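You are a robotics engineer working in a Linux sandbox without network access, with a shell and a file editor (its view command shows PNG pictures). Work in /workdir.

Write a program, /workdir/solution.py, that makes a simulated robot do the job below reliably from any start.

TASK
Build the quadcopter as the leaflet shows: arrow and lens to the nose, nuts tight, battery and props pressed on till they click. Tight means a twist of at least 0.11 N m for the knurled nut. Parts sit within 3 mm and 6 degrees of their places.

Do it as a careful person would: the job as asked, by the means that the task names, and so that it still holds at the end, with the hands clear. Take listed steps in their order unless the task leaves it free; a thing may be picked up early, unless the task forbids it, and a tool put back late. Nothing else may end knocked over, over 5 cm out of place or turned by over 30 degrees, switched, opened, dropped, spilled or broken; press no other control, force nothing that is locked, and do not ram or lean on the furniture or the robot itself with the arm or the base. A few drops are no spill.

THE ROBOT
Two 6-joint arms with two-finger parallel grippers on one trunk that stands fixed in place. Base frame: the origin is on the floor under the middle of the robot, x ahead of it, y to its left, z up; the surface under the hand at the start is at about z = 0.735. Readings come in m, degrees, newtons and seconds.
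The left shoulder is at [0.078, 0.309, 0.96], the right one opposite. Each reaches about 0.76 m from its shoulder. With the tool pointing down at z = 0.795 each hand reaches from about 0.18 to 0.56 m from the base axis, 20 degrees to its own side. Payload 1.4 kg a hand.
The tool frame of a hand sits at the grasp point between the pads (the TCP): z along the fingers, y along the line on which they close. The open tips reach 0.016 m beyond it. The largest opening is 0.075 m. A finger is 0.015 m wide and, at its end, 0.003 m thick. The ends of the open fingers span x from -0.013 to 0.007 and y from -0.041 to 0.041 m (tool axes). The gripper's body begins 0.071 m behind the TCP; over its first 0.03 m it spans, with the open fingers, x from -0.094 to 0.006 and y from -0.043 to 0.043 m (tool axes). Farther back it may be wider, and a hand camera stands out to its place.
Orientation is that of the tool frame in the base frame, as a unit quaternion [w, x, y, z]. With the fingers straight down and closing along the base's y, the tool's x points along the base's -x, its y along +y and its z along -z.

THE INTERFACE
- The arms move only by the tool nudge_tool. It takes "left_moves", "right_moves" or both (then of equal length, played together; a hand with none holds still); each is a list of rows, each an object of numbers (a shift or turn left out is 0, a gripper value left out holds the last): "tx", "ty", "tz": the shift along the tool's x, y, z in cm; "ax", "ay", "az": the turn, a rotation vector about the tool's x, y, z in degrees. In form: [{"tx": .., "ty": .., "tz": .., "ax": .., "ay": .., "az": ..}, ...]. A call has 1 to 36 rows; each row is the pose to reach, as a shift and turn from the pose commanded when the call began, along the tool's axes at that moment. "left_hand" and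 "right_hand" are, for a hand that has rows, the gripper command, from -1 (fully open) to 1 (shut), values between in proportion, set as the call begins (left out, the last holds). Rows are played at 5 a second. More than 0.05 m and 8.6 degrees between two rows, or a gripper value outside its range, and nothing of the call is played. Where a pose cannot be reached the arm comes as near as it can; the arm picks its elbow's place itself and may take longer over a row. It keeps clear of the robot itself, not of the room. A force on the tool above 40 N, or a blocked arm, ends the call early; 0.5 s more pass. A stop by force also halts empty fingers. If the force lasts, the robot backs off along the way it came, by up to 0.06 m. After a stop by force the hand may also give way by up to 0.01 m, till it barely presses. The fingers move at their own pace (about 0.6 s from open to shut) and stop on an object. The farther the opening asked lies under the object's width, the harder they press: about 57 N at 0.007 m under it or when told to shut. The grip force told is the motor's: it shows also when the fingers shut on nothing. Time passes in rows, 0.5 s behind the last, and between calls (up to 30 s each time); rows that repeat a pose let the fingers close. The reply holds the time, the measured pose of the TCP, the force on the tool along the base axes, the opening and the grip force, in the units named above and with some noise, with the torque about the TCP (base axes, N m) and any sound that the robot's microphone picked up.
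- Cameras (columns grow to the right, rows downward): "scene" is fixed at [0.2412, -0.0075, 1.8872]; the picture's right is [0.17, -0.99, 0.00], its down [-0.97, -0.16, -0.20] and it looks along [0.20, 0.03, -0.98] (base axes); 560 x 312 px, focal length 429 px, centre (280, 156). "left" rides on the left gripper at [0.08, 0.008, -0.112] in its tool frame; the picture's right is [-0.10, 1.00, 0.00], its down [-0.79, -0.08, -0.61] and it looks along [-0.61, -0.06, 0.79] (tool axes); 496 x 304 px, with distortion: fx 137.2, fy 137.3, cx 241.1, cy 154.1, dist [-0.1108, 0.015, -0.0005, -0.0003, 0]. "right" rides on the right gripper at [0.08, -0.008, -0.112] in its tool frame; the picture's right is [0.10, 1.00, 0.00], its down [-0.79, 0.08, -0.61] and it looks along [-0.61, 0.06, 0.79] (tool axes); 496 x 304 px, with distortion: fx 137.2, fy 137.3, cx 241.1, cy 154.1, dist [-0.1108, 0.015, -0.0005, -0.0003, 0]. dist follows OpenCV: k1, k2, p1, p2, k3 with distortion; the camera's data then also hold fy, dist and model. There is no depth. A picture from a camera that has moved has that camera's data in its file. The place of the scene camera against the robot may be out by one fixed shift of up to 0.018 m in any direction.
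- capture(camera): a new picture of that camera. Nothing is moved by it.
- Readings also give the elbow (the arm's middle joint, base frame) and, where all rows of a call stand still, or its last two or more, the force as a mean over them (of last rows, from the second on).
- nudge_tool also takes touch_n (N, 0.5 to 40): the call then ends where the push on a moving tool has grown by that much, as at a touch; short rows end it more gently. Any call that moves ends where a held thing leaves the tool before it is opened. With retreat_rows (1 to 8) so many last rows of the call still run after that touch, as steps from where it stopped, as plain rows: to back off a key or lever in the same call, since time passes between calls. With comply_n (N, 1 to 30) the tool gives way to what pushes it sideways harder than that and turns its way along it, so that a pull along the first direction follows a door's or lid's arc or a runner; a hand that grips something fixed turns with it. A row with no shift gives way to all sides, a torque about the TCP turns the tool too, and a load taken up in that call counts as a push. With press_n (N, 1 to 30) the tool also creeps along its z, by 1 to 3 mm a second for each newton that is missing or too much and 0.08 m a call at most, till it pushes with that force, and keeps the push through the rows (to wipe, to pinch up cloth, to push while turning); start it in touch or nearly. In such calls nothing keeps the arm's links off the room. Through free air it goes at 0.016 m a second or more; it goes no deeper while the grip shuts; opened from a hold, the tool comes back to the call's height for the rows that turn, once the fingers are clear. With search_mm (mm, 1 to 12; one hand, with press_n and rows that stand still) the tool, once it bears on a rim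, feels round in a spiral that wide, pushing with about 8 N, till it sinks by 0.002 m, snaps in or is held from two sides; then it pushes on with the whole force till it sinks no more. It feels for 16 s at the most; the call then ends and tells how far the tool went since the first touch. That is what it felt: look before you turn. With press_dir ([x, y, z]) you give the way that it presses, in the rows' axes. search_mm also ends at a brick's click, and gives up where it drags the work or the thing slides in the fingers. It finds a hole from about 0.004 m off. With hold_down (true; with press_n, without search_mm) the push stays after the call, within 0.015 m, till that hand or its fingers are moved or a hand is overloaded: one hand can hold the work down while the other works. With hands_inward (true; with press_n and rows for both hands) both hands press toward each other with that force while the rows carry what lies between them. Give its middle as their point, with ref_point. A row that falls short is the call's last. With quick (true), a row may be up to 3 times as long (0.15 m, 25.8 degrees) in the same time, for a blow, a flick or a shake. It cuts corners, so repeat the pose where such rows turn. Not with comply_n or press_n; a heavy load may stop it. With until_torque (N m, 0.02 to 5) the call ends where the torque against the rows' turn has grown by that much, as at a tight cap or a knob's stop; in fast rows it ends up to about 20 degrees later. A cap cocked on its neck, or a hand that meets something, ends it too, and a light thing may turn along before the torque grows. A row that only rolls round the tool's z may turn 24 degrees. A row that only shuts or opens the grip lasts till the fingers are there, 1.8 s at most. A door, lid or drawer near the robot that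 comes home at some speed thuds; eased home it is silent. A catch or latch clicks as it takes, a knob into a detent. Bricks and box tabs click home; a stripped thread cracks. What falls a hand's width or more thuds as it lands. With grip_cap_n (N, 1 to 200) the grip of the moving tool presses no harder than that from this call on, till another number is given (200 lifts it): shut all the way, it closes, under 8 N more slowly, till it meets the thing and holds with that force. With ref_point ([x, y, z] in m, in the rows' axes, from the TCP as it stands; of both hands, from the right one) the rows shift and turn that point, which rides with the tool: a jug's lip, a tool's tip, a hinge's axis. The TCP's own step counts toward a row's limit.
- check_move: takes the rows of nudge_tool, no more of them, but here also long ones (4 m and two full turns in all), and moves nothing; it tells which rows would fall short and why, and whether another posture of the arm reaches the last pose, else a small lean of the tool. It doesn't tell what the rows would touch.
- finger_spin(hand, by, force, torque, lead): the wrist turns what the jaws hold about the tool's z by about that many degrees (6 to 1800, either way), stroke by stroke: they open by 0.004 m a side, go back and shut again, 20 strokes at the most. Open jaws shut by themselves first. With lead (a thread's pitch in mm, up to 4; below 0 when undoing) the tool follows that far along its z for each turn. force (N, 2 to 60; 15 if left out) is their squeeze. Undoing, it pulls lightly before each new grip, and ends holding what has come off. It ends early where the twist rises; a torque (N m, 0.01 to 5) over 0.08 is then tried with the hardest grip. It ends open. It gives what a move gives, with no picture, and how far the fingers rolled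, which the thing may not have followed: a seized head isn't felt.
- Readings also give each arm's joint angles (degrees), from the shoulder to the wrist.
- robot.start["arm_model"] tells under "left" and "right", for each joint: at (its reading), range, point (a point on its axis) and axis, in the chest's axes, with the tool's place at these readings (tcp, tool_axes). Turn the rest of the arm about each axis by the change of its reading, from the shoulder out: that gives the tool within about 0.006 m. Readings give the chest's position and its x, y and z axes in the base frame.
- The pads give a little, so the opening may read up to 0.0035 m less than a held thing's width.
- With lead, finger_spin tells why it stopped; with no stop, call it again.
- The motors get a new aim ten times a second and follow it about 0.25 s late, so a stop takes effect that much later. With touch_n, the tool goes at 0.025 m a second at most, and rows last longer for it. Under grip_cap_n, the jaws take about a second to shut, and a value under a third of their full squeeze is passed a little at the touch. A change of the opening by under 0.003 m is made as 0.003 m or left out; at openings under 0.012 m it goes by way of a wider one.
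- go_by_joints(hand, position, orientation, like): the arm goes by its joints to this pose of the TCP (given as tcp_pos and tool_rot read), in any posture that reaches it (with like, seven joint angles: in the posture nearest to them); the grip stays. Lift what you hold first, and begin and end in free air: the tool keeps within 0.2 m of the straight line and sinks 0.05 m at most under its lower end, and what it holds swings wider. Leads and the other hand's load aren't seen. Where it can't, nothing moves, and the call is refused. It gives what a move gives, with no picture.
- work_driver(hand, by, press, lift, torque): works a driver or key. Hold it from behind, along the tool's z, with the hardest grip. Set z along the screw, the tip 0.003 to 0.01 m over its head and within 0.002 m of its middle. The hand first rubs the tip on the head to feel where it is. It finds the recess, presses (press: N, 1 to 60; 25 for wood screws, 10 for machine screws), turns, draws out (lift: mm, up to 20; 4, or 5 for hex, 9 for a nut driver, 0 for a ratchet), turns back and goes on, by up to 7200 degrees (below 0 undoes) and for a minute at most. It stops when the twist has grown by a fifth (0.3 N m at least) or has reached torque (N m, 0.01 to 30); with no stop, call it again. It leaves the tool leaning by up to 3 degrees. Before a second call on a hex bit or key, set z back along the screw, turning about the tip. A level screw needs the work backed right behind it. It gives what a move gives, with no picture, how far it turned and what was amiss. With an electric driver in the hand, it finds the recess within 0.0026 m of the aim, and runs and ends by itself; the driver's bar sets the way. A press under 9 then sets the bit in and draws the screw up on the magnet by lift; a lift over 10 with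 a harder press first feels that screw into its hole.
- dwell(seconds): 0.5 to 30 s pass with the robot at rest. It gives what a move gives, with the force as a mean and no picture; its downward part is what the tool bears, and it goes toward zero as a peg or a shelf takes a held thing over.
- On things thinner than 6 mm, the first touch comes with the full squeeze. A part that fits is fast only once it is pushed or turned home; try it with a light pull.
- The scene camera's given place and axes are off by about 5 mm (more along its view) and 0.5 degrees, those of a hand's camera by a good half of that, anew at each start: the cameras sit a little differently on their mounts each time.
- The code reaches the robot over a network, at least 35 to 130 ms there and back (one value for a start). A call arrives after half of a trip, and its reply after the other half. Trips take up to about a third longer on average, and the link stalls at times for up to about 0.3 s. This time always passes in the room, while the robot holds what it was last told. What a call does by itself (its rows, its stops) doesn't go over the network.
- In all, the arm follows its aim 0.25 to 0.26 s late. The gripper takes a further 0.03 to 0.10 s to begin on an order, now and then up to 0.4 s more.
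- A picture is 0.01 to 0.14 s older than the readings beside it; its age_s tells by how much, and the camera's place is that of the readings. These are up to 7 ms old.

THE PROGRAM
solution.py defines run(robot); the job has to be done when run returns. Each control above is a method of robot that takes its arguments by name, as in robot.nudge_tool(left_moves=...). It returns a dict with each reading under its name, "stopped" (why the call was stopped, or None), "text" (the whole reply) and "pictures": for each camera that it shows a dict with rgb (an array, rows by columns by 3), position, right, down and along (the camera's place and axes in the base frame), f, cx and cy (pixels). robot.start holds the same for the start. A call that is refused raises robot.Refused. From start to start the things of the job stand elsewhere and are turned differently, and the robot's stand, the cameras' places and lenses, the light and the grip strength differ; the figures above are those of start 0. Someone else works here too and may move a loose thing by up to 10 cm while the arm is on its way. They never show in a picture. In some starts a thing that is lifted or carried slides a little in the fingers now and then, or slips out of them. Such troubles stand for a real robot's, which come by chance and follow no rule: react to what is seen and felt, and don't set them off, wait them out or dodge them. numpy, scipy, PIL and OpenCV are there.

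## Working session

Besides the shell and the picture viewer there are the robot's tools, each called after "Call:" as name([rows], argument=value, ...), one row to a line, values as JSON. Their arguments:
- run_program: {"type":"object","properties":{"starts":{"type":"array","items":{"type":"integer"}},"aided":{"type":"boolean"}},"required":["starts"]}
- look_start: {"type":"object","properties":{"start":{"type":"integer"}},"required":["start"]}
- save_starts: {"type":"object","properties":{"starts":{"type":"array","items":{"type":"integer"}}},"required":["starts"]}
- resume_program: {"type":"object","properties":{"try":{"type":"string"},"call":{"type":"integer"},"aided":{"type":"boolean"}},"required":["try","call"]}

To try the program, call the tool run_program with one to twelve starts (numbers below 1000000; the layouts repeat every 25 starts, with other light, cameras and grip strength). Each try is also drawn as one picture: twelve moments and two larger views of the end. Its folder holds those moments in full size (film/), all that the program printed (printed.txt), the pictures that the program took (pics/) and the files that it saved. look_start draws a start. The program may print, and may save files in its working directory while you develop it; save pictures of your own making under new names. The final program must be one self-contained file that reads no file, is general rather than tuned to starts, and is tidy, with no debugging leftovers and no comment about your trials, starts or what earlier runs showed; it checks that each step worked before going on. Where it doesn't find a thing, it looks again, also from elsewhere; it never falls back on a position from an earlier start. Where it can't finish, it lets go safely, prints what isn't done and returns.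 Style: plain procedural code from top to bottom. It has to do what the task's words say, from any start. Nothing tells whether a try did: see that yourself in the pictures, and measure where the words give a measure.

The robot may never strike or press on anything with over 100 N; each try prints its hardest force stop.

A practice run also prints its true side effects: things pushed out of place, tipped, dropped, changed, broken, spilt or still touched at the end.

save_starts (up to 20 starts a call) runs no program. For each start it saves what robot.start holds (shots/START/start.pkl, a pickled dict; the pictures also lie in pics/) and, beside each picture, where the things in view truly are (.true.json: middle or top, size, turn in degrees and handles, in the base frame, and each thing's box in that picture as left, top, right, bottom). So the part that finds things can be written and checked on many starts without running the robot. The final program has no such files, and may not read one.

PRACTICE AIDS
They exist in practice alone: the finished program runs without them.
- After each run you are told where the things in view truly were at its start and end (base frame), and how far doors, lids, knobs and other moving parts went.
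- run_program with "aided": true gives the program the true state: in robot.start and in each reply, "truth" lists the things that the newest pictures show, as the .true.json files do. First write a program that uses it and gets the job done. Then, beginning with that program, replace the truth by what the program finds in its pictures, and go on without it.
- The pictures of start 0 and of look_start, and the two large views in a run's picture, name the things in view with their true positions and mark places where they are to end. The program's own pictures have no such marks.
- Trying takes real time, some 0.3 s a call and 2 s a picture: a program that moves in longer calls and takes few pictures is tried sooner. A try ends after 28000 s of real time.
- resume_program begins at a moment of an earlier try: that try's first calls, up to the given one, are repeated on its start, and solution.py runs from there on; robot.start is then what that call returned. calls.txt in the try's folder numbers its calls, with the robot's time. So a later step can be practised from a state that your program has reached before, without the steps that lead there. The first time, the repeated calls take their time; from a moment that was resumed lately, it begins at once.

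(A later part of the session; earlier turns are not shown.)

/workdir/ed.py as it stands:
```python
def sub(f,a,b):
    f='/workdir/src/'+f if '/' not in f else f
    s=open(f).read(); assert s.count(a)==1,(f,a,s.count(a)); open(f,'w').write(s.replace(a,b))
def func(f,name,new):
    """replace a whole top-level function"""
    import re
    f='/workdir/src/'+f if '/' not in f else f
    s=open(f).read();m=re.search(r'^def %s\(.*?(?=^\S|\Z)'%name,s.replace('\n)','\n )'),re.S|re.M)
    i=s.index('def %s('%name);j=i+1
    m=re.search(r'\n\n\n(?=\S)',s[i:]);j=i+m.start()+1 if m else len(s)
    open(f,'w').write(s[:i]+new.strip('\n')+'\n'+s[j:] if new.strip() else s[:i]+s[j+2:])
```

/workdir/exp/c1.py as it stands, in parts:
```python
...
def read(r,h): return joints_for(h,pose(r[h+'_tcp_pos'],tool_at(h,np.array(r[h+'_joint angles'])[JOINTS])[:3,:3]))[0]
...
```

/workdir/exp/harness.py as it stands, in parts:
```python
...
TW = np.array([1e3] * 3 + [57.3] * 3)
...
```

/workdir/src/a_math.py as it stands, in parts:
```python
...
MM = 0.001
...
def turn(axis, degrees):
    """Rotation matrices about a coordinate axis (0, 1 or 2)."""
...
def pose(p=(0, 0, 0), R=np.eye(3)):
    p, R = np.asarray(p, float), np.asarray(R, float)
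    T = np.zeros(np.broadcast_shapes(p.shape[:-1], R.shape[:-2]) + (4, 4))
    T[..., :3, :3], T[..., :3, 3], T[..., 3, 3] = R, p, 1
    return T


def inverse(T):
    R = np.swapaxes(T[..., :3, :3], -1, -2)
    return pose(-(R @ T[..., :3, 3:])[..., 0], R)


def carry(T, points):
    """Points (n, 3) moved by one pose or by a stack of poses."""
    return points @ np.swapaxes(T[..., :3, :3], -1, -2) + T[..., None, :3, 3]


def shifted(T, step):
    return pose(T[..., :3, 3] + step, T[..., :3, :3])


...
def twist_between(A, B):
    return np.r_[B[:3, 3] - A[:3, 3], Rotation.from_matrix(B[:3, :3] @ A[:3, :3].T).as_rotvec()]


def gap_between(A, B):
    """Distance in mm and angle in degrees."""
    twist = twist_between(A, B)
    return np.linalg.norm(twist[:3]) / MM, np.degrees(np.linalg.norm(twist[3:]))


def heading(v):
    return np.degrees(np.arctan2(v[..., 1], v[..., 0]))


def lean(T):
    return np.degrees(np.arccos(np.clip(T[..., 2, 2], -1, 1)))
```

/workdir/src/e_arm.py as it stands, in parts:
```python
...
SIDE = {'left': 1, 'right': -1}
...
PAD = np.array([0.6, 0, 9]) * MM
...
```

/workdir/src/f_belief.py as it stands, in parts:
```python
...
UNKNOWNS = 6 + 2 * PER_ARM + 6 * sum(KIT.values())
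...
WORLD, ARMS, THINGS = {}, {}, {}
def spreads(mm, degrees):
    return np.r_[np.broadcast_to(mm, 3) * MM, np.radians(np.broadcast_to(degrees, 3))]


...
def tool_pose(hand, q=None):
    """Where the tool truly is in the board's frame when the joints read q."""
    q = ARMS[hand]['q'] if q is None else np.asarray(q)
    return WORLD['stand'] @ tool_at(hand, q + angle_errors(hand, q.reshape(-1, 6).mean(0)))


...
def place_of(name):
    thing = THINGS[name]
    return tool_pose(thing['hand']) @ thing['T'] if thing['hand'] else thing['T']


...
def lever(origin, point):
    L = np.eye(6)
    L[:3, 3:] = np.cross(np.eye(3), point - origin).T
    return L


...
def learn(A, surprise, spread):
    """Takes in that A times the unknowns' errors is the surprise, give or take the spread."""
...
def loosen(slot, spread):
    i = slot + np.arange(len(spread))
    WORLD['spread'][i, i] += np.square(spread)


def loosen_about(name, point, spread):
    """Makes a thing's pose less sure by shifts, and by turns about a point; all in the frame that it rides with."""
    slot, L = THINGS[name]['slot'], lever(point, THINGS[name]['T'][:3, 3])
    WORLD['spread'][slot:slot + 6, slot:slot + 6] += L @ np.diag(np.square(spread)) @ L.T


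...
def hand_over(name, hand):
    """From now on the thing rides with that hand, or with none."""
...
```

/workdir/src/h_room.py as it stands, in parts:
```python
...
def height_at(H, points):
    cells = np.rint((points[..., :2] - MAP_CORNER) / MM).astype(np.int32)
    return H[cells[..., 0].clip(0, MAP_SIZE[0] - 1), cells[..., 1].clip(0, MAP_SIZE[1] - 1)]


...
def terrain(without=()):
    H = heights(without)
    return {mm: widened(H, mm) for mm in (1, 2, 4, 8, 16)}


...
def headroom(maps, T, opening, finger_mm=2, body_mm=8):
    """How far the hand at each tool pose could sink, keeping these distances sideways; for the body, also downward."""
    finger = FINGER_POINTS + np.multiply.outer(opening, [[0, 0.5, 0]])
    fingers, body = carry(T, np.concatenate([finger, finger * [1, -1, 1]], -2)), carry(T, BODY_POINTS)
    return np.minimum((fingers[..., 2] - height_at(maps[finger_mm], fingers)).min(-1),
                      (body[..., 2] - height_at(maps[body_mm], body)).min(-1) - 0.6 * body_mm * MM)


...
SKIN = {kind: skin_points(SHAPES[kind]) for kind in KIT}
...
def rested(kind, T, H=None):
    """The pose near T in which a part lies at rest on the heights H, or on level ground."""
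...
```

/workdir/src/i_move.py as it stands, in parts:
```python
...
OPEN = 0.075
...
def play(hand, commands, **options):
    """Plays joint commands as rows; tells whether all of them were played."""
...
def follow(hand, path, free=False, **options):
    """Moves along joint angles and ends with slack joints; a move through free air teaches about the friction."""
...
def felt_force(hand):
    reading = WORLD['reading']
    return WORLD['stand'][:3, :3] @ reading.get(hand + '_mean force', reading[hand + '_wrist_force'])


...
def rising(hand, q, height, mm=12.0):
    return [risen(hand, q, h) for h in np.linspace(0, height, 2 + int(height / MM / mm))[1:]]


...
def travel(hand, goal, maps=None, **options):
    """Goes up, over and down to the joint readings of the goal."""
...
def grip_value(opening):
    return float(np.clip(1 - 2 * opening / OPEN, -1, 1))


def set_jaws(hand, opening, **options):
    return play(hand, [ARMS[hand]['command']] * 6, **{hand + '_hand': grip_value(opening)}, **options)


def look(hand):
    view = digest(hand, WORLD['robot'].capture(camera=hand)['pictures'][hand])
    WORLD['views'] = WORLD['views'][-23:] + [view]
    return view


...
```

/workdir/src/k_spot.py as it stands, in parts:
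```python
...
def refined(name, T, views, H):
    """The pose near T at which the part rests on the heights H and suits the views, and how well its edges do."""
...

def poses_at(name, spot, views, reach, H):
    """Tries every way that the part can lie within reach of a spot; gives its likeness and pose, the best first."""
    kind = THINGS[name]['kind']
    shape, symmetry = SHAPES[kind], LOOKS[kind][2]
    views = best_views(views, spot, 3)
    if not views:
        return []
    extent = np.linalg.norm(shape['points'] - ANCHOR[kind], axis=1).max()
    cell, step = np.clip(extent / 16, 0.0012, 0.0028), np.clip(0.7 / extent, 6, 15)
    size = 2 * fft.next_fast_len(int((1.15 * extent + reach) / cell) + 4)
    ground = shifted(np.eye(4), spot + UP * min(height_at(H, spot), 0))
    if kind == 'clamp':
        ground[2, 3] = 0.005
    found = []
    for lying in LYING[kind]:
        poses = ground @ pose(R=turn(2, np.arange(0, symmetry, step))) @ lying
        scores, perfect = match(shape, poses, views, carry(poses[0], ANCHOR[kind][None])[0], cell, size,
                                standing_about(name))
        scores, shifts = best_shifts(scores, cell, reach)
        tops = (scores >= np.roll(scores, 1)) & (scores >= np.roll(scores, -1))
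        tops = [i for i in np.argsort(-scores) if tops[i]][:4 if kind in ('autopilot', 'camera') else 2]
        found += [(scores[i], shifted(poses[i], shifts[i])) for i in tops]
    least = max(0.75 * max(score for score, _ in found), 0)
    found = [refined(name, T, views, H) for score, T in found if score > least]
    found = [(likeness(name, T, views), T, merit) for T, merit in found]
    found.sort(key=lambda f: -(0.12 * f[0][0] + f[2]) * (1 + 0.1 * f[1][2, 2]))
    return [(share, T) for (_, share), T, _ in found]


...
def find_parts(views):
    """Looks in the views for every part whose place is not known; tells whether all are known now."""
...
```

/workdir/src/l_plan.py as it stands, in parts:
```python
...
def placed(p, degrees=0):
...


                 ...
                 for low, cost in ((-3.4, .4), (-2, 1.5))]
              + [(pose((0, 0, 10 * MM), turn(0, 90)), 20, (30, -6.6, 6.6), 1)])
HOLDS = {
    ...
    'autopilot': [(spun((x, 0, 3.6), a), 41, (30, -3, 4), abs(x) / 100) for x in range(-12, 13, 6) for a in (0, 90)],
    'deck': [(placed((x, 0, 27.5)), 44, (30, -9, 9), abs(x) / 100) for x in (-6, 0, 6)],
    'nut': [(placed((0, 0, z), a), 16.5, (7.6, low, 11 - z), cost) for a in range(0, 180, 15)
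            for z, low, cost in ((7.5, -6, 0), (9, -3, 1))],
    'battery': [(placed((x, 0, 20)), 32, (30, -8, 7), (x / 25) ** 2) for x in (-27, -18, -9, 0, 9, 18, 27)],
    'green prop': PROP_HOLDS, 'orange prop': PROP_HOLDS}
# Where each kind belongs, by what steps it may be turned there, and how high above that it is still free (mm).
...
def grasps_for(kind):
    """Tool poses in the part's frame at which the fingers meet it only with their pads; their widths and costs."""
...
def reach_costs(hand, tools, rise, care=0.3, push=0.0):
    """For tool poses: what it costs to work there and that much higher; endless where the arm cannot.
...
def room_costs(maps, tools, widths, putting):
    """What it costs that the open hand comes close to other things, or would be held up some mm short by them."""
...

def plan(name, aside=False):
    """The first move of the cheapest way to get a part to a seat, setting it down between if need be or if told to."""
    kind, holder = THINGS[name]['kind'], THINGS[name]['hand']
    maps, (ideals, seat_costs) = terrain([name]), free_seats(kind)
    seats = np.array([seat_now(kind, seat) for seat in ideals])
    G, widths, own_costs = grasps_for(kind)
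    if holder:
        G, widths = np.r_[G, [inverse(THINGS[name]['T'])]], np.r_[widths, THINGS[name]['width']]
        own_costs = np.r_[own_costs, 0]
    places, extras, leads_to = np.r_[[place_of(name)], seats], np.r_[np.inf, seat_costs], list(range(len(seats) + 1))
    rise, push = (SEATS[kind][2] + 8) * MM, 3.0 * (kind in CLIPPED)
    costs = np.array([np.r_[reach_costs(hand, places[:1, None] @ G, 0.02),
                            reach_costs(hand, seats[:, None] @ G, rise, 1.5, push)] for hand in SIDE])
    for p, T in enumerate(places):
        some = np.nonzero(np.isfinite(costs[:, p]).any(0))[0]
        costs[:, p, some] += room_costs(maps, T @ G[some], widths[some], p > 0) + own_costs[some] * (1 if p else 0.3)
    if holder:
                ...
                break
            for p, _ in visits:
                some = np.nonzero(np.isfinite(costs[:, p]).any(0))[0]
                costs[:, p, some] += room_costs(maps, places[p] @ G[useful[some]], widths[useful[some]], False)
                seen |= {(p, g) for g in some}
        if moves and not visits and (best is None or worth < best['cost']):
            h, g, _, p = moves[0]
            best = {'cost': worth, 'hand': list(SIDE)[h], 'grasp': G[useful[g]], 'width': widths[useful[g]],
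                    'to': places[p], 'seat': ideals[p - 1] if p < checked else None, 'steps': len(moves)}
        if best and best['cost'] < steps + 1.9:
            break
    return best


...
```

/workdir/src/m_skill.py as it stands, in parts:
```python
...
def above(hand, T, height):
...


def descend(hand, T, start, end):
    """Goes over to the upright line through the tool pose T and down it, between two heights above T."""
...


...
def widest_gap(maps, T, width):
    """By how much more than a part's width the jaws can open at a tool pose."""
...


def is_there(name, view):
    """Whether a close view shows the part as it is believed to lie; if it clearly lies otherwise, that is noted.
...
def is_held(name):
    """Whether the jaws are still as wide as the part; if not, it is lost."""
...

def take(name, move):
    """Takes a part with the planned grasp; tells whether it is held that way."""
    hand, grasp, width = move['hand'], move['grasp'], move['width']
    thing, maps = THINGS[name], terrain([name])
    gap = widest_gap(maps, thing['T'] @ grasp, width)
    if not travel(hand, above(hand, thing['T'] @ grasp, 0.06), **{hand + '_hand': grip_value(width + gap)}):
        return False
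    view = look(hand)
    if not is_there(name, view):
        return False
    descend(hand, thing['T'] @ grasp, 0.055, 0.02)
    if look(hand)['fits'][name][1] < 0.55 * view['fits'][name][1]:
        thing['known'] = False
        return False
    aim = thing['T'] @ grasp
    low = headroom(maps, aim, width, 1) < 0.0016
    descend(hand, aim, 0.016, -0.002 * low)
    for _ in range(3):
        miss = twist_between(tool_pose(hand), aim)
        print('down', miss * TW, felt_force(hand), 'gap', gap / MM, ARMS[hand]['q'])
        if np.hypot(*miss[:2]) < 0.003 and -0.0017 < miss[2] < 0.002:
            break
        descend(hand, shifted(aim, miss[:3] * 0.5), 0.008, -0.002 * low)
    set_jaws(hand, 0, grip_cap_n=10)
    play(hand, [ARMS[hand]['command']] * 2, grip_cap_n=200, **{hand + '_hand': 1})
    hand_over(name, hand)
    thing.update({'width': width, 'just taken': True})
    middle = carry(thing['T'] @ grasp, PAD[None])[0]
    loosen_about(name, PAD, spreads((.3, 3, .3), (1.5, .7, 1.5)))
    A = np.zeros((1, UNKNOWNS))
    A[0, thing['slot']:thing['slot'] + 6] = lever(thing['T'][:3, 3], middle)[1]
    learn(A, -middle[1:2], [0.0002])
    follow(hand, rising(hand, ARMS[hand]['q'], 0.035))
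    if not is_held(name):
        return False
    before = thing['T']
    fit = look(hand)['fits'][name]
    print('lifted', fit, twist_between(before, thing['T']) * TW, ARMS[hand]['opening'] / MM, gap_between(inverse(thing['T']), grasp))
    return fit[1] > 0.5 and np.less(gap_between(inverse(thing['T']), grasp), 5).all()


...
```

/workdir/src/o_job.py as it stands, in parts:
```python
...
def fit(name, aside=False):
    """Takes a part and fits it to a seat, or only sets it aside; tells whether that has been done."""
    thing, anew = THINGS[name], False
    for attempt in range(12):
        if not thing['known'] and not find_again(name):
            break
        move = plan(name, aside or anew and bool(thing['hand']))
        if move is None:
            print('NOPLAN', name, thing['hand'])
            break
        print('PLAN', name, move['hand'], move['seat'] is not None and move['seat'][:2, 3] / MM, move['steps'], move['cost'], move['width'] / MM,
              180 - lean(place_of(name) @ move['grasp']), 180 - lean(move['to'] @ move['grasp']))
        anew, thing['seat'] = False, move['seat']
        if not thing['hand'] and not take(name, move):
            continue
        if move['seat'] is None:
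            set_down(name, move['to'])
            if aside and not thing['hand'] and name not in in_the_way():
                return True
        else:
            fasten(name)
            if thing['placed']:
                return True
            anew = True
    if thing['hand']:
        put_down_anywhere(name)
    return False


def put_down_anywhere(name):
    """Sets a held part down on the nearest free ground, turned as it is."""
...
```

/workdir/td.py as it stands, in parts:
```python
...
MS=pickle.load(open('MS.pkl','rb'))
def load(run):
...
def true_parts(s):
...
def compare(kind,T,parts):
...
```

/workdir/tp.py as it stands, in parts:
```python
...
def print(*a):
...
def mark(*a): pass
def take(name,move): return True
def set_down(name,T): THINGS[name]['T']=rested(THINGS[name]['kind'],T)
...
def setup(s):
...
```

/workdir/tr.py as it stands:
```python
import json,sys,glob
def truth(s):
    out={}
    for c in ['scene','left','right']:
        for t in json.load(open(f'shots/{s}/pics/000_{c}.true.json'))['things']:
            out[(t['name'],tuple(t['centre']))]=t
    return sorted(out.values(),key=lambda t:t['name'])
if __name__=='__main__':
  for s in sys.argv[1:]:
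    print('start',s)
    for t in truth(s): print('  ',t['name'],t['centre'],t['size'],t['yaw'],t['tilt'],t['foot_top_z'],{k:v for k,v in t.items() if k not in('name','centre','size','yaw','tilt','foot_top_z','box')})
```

```bash
cd /workdir && cat > /tmp/w.py <<'E'
__name__='x'
exec(open('/workdir/tp.py').read())
del print
for s,n in (('3','deck'),('4','deck'),('7','nut 4'),('9','battery'),('21','green prop 2')):
    setup(s);kind=THINGS[n]['kind'];G,w,c=grasps_for(kind);maps=terrain([n]);T=place_of(n)
    print(s,n,T[:3,3]*1e3,'base',carry(inverse(WORLD['stand']),T[None,:3,3])[0],round(heading(T[:3,0])),round(lean(T)),len(G))
    for hand in SIDE:
        r=reach_costs(hand,T@G,.02);ok=np.isfinite(r)
        print('  ',hand,ok.sum(),np.sort(headroom(maps,T@G[ok],w[ok]+.005,1))[-3:]*1e3 if ok.any() else '')
    print([(m,np.round(t['T'][:2,3]*1e3)) for m,t in THINGS.items() if m!=n and np.linalg.norm(t['T'][:2,3]-T[:2,3])<.1])
E
python3 /tmp/w.py; python3 - <<'E'
exec(open("/workdir/td.py").read())
for s in range(25):
    out=[]
    for k,c,yaw,tilt in true_parts(s):
        b=c[:2]+MS[s][:2];r=min(np.hypot(b[0]-.06,b[1]-y) for y in(.3,-.3))
        if r>.56: out.append('%s %.3f(%d,%d)'%(k,r,c[0]*1e3,c[1]*1e3))
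    print(s,out)
E
```

```text
3 deck [  61.49 -216.95   -0.21] base [ 0.64 -0.13  0.74] -104 0 114
   left 0 
   right 2 [-18.92 -18.9 ]
[]
4 deck [  39.46 -145.32   -0.25] base [ 0.62 -0.1   0.74] 87 0 114
   left 0 
   right 0 
[]
7 nut 4 [-196.28 -455.45   -3.85] base [ 0.29 -0.57  0.74] 60 90 3456
   left 0 
   right 155 [-9.81 -8.66 -7.45]
[]
9 battery [  22.3  -378.72   -0.04] base [ 0.58 -0.41  0.75] 76 1 1008
   left 0 
   right 0 
[]
21 green prop 2 [ -92.46 -228.74    7.32] base [ 0.53 -0.3   0.75] -141 89 850
   left 0 
   right 55 [1.01 1.02 1.03]
[('nut 4', array([-103., -191.]))]
0 ['autopilot 0.566(58,107)']
1 []
2 ['camera 0.616(156,0)']
3 ['arm 0.610(46,456)', 'deck 0.568(17,-185)']
4 ['autopilot 0.584(60,175)', 'battery 0.574(56,-375)', 'camera 0.654(127,389)', 'deck 0.579(37,-158)']
5 []
6 ['arm 0.626(161,379)']
7 ['autopilot 0.562(61,119)']
8 ['autopilot 0.624(60,130)', 'battery 0.604(61,-408)', 'arm 0.653(136,414)', 'deck 0.582(66,-210)']
9 ['autopilot 0.568(39,199)', 'arm 0.590(60,447)', 'camera 0.582(64,273)', 'deck 0.562(43,-227)']
10 []
11 []
12 []
13 ['autopilot 0.577(34,80)']
14 ['battery 0.607(72,-431)', 'arm 0.596(72,418)', 'camera 0.580(25,111)']
15 ['arm 0.609(139,401)', 'camera 0.578(64,90)']
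16 ['camera 0.571(144,383)']
17 ['autopilot 0.594(64,190)', 'battery 0.581(48,-419)', 'arm 0.628(97,455)', 'driver 0.561(5,113)', 'deck 0.573(50,-193)']
18 []
19 ['camera 0.570(35,97)']
20 ['autopilot 0.609(17,142)', 'battery 0.623(29,-92)', 'arm 0.581(16,325)', 'camera 0.632(66,303)', 'deck 0.601(19,-421)']
21 ['autopilot 0.645(62,225)', 'battery 0.634(63,-308)', 'arm 0.692(127,395)', 'camera 0.636(67,309)', 'deck 0.602(25,-108)']
22 []
23 ['autopilot 0.644(59,81)', 'battery 0.589(64,-335)', 'arm 0.582(66,367)', 'camera 0.666(150,373)']
24 []
```

```bash
cd /workdir && python3 - <<'E'
from ed import *
sub('l_plan.py',"    'deck': [(placed((x, 0, 27.5)), 44, (30, -9, 9), abs(x) / 100) for x in (-6, 0, 6)],\n",
"""    'deck': [(placed((x, 0, 27.5)), 44, (30, -9, 9), abs(x) / 100) for x in (-6, 0, 6)]
    + [(placed((x, y, 27.5), 90), 19, (7, -9, 9), 2.5) for x in (-29, 29) for y in (-37, -34, 34, 37)],
""")
sub('l_plan.py',"for z, low, cost in ((7.5, -6, 0), (9, -3, 1))],\n","for z, low, cost in ((7.5, -6, 0), (9, -3, 1))]\n    + [(pose((0, 0, 6 * MM), turn(0, 90)), 12, (7, -7, 7), 1)],\n")
sub('l_plan.py',"def plan(name, aside=False):\n","""def skewed(tools, degrees):
    \"\"\"Tool poses turned about the upright line through their pads.\"\"\"
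    pads = carry(tools, PAD[None])[..., 0, :]
    return pose(pads, turn(2, degrees)) @ pose(-pads) @ tools


def skew_width(width, degrees):
    \"\"\"The opening that a part needs when it lies askew between the fingers.\"\"\"
    a = np.radians(abs(degrees))
    return np.minimum(width / np.cos(a) + 0.03 * np.tan(a), OPEN - 0.005)


def plan(name, aside=False, skew=0):
""")
sub('l_plan.py','''setting it down between if need be or if told to."""
''','''setting it down between if need be or if told to.

    With a skew the jaws meet the part turned by so many degrees, and bring it round as they shut.
    """
''')
sub('l_plan.py',"""    if holder:
        costs[:, 0] = np.inf
""","""    if skew:
        picks = skewed(places[0] @ G, skew)
        room = room_costs(terrain(), picks, skew_width(widths, skew), False)
        costs[:, 0] = [reach_costs(hand, picks, 0.02) + room + own_costs for hand in SIDE]
    if holder:
        costs[:, 0] = np.inf
""")
sub('l_plan.py',"'steps': len(moves)}","'steps': len(moves),\n                    'skew': skew}")
func('m_skill.py','take','''
def take(name, move):
    """Takes a part with the planned grasp; tells whether it is held that way."""
    hand, grasp, skew, width = move['hand'], move['grasp'], move['skew'], skew_width(move['width'], move['skew'])
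    thing, maps = THINGS[name], terrain([name])
    aim = skewed(thing['T'] @ grasp, skew)
    gap = widest_gap(maps, aim, width)
    if not travel(hand, above(hand, aim, 0.06), **{hand + '_hand': grip_value(width + gap)}):
        return False
    view = look(hand)
    if not is_there(name, view):
        return False
    descend(hand, skewed(thing['T'] @ grasp, skew), 0.055, 0.02)
    if look(hand)['fits'][name][1] < 0.55 * view['fits'][name][1]:
        thing['known'] = False
        return False
    aim = skewed(thing['T'] @ grasp, skew)
    low = headroom(maps, aim, width, 1) < 0.0016
    descend(hand, aim, 0.016, -0.002 * low)
    for _ in range(3):
        miss = twist_between(tool_pose(hand), aim)
        print('down', miss * TW, felt_force(hand), 'gap', gap / MM, ARMS[hand]['q'])
        if np.hypot(*miss[:2]) < 0.003 and -0.0017 < miss[2] < 0.002:
            break
        descend(hand, shifted(aim, miss[:3] * 0.5), 0.008, -0.002 * low)
    set_jaws(hand, 0, grip_cap_n=10)
    play(hand, [ARMS[hand]['command']] * 2, grip_cap_n=200, **{hand + '_hand': 1})
    thing['T'] = aim @ inverse(grasp)
    loosen(thing['slot'], spreads(0, (0, 0, skew / 4)))
    hand_over(name, hand)
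    thing.update({'width': move['width'], 'just taken': True})
    middle = carry(thing['T'] @ grasp, PAD[None])[0]
    loosen_about(name, PAD, spreads((.3, 3, .3), (1.5, .7, 1.5)))
    A = np.zeros((1, UNKNOWNS))
    A[0, thing['slot']:thing['slot'] + 6] = lever(thing['T'][:3, 3], middle)[1]
    learn(A, -middle[1:2], [0.0002])
    follow(hand, rising(hand, ARMS[hand]['q'], 0.035))
    if not is_held(name):
        return False
    before = thing['T']
    fit = look(hand)['fits'][name]
    print('lifted', fit, twist_between(before, thing['T']) * TW, ARMS[hand]['opening'] / MM, gap_between(inverse(thing['T']), grasp))
    return fit[1] > 0.5 and np.less(gap_between(inverse(thing['T']), grasp), 5).all()
''')
sub('o_job.py',"""        move = plan(name, aside or anew and bool(thing['hand']))
""","""        move = plan(name, aside or anew and bool(thing['hand']))
        for skew in (25, -25, 38, -38):
            if move is None and not thing['hand']:
                move = plan(name, True, skew)
""")
sub('o_job.py',"move['steps'], move['cost'], move['width']","move['steps'] + move['skew'] * 100, move['cost'], move['width']")
E
sed -i "s/def take(name,move): return True/def take(name,move): OUT.append('<skew%d>'%move['skew']) if move['skew'] else 0;return True/" tp.py
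(python3 tp.py 3 4 > o0.txt 2>&1 & python3 tp.py 7 9 > o1.txt 2>&1; wait); cat o0.txt o1.txt
```

```text
3 [0.57 0.08] 54 s dri:3.0L3>5_ gre1:4.2R45>45_ arm1:4.9L26>40m arm1:1.7L20>20 arm2:3.3L5>5_ arm2:2.1R40>40 arm3:2.2L45>45 arm4:5.1L1>0_ arm4:3.9L35>35 cla:2.1L30>30 dri:1.8L30>30 cam:2.5L30>30 aut:3.2L13>5_ aut:1.7L30>30 dec:4.9R25>25_ dec:1.9L45>45 nut1:1.7L40>40 [l110/40] nut2:1.8L25>25 [l140/20] nut3:4.3R32>21_ nut3:2.3L40>50 [l110/50] nut4:2.0L35>35 [l125/30] bat:4.3R35>35_ bat:2.5L30>30 gre1:2.1R20>20 ora1:2.9R5>5_ ora1:1.7L10>10 gre2:6.5R11>9_ gre2:4.6L45>45 ora2:5.4R50>50
4 [0.57 0.03] 45 s dec:5.3R25>25_ nut1:3.1R20>20_ nut2:3.0L15>15_ arm1:4.7L25>25m arm1:1.8L25>25 arm2:2.5L45>45 arm3:3.2L5>5_ arm3:2.0R35>35 arm4:4.8L0>0_ arm4:3.6R50>50 cla:2.2L30>30 dri:2.1L34>40 cam:3.8L45>45_ cam:1.5L30>30 aut:2.0L32>40 dec:2.4R45>45 nut1:1.8L40>40 [l105/45] nut2:1.9L30>30 [l130/30] nut3:2.0L45>45 [l95/50] nut4:2.1L40>40 [l105/35] bat:4.1R46>45 gre1:2.0R14>15 **NONE orange prop 1**
7 [ 0.46 -0.12] 88 s dri:2.3R5>5_ aut:2.7R30>30_ arm1:1.8L28>25 arm2:2.6L9>5_ arm2:1.4R20>20 arm3:2.6L1>0_ arm3:1.4R25>25 arm4:3.0L0>0_ arm4:1.8R10>10 cla:1.2R14>15 dri:1.2R15>15 cam:1.7L35>35 aut:1.2R15>15 dec:1.3R20>20 nut1:1.3R20>20 [r225/5] nut2:1.3R20>20 [r220/10] nut3:1.6R5>5 [r230/0] nut4:5.0R4>4_ <skew25> nut4:2.3R40>50 [r230/0] bat:1.5R9>10 gre1:1.5R1>0 ora1:4.9R9>54_ ora1:1.7L10>10 gre2:5.1R33>41_ gre2:2.8R35>35 **NONE orange prop 2**
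9 [ 0.56 -0.02] 52 s arm2:2.8L50>50 arm1:2.5L45>45 arm3:2.9L10>10_ arm3:1.8R25>25 arm4:3.5L10>10_ arm4:2.3R45>45 cla:2.2R35>35 dri:2.2R35>35 cam:2.8L40>40 aut:2.4L44>45 dec:4.6R20>20_ dec:1.8R40>40 nut1:1.8R41>40 [r110/45] nut2:1.9R30>30 [r125/25] nut3:2.0L45>45 [r100/50] nut4:3.9R15>15_ nut4:2.7L40>50 [l110/35] bat:4.5R10>10_ <skew25> bat:3.0R35>35 gre1:2.9R20>20 ora1:3.0R5>5_ ora1:1.9L15>15 gre2:7.2R10>9_ gre2:4.9L40>50 ora2:6.2R7>4_ ora2:4.4R45>45
```

```bash
cd /workdir && cat > /tmp/w.py <<'E'
__name__='x'
exec(open('/workdir/tp.py').read())
del print
for s,n in (('4','orange prop 1'),('7','orange prop 2')):
    setup(s);kind=THINGS[n]['kind'];G,w,c=grasps_for(kind);maps=terrain([n]);T=place_of(n)
    print(s,n,T[:3,3]*1e3,'base',carry(inverse(WORLD['stand']),T[None,:3,3])[0],round(heading(T[:3,0])),round(lean(T)),len(G),T[:3,:3])
    for hand in SIDE:
        r=reach_costs(hand,T@G,.02);ok=np.isfinite(r)
        print('  ',hand,ok.sum(),np.sort(headroom(maps,T@G[ok],w[ok]+.005,1))[-3:]*1e3 if ok.any() else '')
    print([(m,np.round(t['T'][:2,3]*1e3)) for m,t in THINGS.items() if m!=n and np.linalg.norm(t['T'][:2,3]-T[:2,3])<.1])
    print([(c*1e3,y,t) for k,c,y,t in true_parts(int(s)) if k==kind])
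E
python3 /tmp/w.py
```

```text
4 orange prop 1 [-131.57 -457.51    7.91] base [ 0.46 -0.42  0.75] -12 167 850 [[ 0.95 -0.19 -0.23]
 [-0.2  -0.98 -0.01]
 [-0.22  0.05 -0.97]]
   left 0 
   right 16 [-8.17 -7.71 -7.41]
[]
[(array([-133., -459.,   -2.]), -10.0, 153), (array([-154., -115.,    7.]), -35.0, 90)]
7 orange prop 2 [-206.97 -332.3    11.47] base [ 0.28 -0.45  0.76] -89 119 850 [[ 0.02 -0.49 -0.87]
 [-1.    0.04 -0.04]
 [ 0.06  0.87 -0.49]]
   left 0 
   right 31 [-111.75 -104.54 -104.18]
[('green prop 1', array([-130., -355.]))]
[(array([-214., -332.,    7.]), -87.0, 90)]
```

```bash
cd /workdir && python3 - <<'E'
from ed import *
sub('l_plan.py',"              + [(pose((0, 0, 10 * MM), turn(0, 90)), 20, (30, -6.6, 6.6), 1)])",
"""              + [(placed((0, 0, 4), a), 14.4, (6.6, -3, 2.5), 1.5) for a in (-30, 0, 30)]
              + [(pose((0, 0, 10 * MM), turn(0, 90)), 20, (30, -6.6, 6.6), 1)])""")
sub('k_spot.py',"""    found = [refined(name, T, views, H) for score, T in found if score > least]
""","""    found = [refined(name, T, views, ground) for score, T in found if score > least
             for ground in [H] + [None] * may_balance(kind, T, H)]
""")
sub('k_spot.py',"def poses_at(",'''def may_balance(kind, T, H):
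    """Whether a part lies so near to an edge of the board that it may or may not have tipped over it."""
    ground = height_at(H, carry(T, SKIN[kind]))
    return bool(ground.min() < 0 and ground.max() == 0 and gap_between(rested(kind, T, H), T)[1] > 8)


def poses_at(''')
sub('o_job.py',"""        if move is None:
            print('NOPLAN', name, thing['hand'])
            break
""","""        if move is None:
            print('NOPLAN', name, thing['hand'])
            if thing['hand']:
                put_down_anywhere(name)
            elif looked_again:
                break
            else:
                thing['known'], looked_again = False, True
            continue
""")
sub('o_job.py',"    thing, anew = THINGS[name], False\n","    thing, anew, looked_again = THINGS[name], False, False\n")
E
python3 tp.py 4 > o0.txt 2>&1 & cat > /tmp/w.py <<'E'
exec(open('/workdir/td.py').read())
views=load('011_start7');t0=time.time();find_parts(views);print(time.time()-t0)
for n,t in THINGS.items():
    if n!='frame': print(n,t['known'],compare(t['kind'],t['T'],true_parts(7)))
E
python3 /tmp/w.py; wait; cat o0.txt
```

```text
15.888610601425171
arm 1 True d=[-2.6  0.4  0.5] yaw -4 tilt 0/0
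arm 2 True d=[-0.4  0.7  0.5] yaw -0 tilt 0/0
arm 3 True d=[ 0.8 -0.2  0.5] yaw -0 tilt 0/0
arm 4 True d=[-1.2  0.5  0.5] yaw -0 tilt 0/0
clamp True d=[-0.3 -0.3  0.5] yaw -0 tilt 1/0
driver True d=[-0.2  0.   0.4] yaw -0 tilt 0/0
camera True d=[0.5 0.6 0.5] yaw 1 tilt 0/0
autopilot True d=[ 0.2 -0.2  0. ] yaw 1 tilt 0/0
deck True d=[-0.1 -0.4 -0. ] yaw -0 tilt 0/0
nut 1 True d=[-0.3 -0.3  0. ] yaw 0 tilt 0/0
nut 2 True d=[-0.3  0.2  0. ] yaw 0 tilt 0/0
nut 3 True d=[-0.3 -0.3  0. ] yaw -0 tilt 0/0
nut 4 True d=[-1.1 -1.5  0.2] yaw 0 tilt 90/90
battery True d=[ 0.4 -0.   0. ] yaw 0 tilt 0/0
green prop 1 True --
green prop 2 True d=[-0.4 -0.7  0.6] yaw -0 tilt 88/90
orange prop 1 True --
orange prop 2 True d=[-1.7 -0.8 -0.4] yaw -2 tilt 119/90
4 [0.57 0.03] 45 s dec:5.3R25>25_ nut1:3.1R20>20_ nut2:3.0L15>15_ arm1:4.7L25>25m arm1:1.8L25>25 arm2:2.5L45>45 arm3:3.2L5>5_ arm3:2.0R35>35 arm4:4.8L0>0_ arm4:3.6R50>50 cla:2.2L30>30 dri:2.1L34>40 cam:3.8L45>45_ cam:1.5L30>30 aut:2.0L32>40 dec:2.4R45>45 nut1:1.8L40>40 [l105/45] nut2:1.9L30>30 [l130/30] nut3:2.0L45>45 [l95/50] nut4:2.1L40>40 [l105/35] bat:4.1R46>45 gre1:2.0R14>15 ora1:7.6R23>53_ ora1:3.8R40>50_ ora1:1.7L10>10 gre2:6.5R6>4_ gre2:4.6L45>45 ora2:6.9R5>6_ ora2:5.1R40>50
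```

```bash
cd /workdir && ls && cat mk.sh && wc -l src/*.py && cat exp/full.py && ls runs | tail -8 && nproc && free -g
```

```text
MS.pkl
__pycache__
ba.py
ba28.pkl
ba28.py
baf.py
base.py
calib.py
ck
dev.py
dim.json
dim_new.json
dims.py
dry.py
ed.py
ex1.py
ex2.py
ex3.py
exp
found0.pkl
found1.pkl
found10.pkl
found11.pkl
found12.pkl
found2.pkl
found21.pkl
found3.pkl
found4.pkl
found5.pkl
found6.pkl
found7.pkl
found8.pkl
found9.pkl
gridloc.py
ideal.py
kin.py
leads.pkl
look.py
mk.sh
o0.txt
o1.txt
pics
plot.py
poses28.pkl
runs
shots
solution.py
src
start0
survey28.pkl
t.py
t2.py
td.py
tp.py
tr.py
trace.pkl
up.py
v
#!/bin/sh
cd /workdir; cat src/*.py $1 exp/harness.py > solution.py; python3 -m py_compile solution.py
    75 src/a_math.py
    95 src/b_solid.py
   102 src/c_parts.py
   110 src/d_cam.py
    73 src/e_arm.py
   181 src/f_belief.py
   167 src/g_see.py
   128 src/h_room.py
   173 src/i_move.py
   177 src/j_find.py
   152 src/k_spot.py
   244 src/l_plan.py
   238 src/m_skill.py
   102 src/n_fix.py
   137 src/o_job.py
  2154 total
def report(name,hand,turned):
    r=WORLD['reading'];g=goal_of(name)[:3,3]
    print('stroke',turned,(carry(tool_pose(hand),PAD[None])[0]-g)/MM,felt_force(hand),ARMS[hand]['opening']/MM,r[hand+'_grip_force'])
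017_start22
017_start28
017_start6
018_start28
018_start31
018_start47
019_start47
020_start47
2
               total        used        free      shared  buff/cache   available
Mem:               3           0           3           0           0           3
Swap:              0           0           0
```

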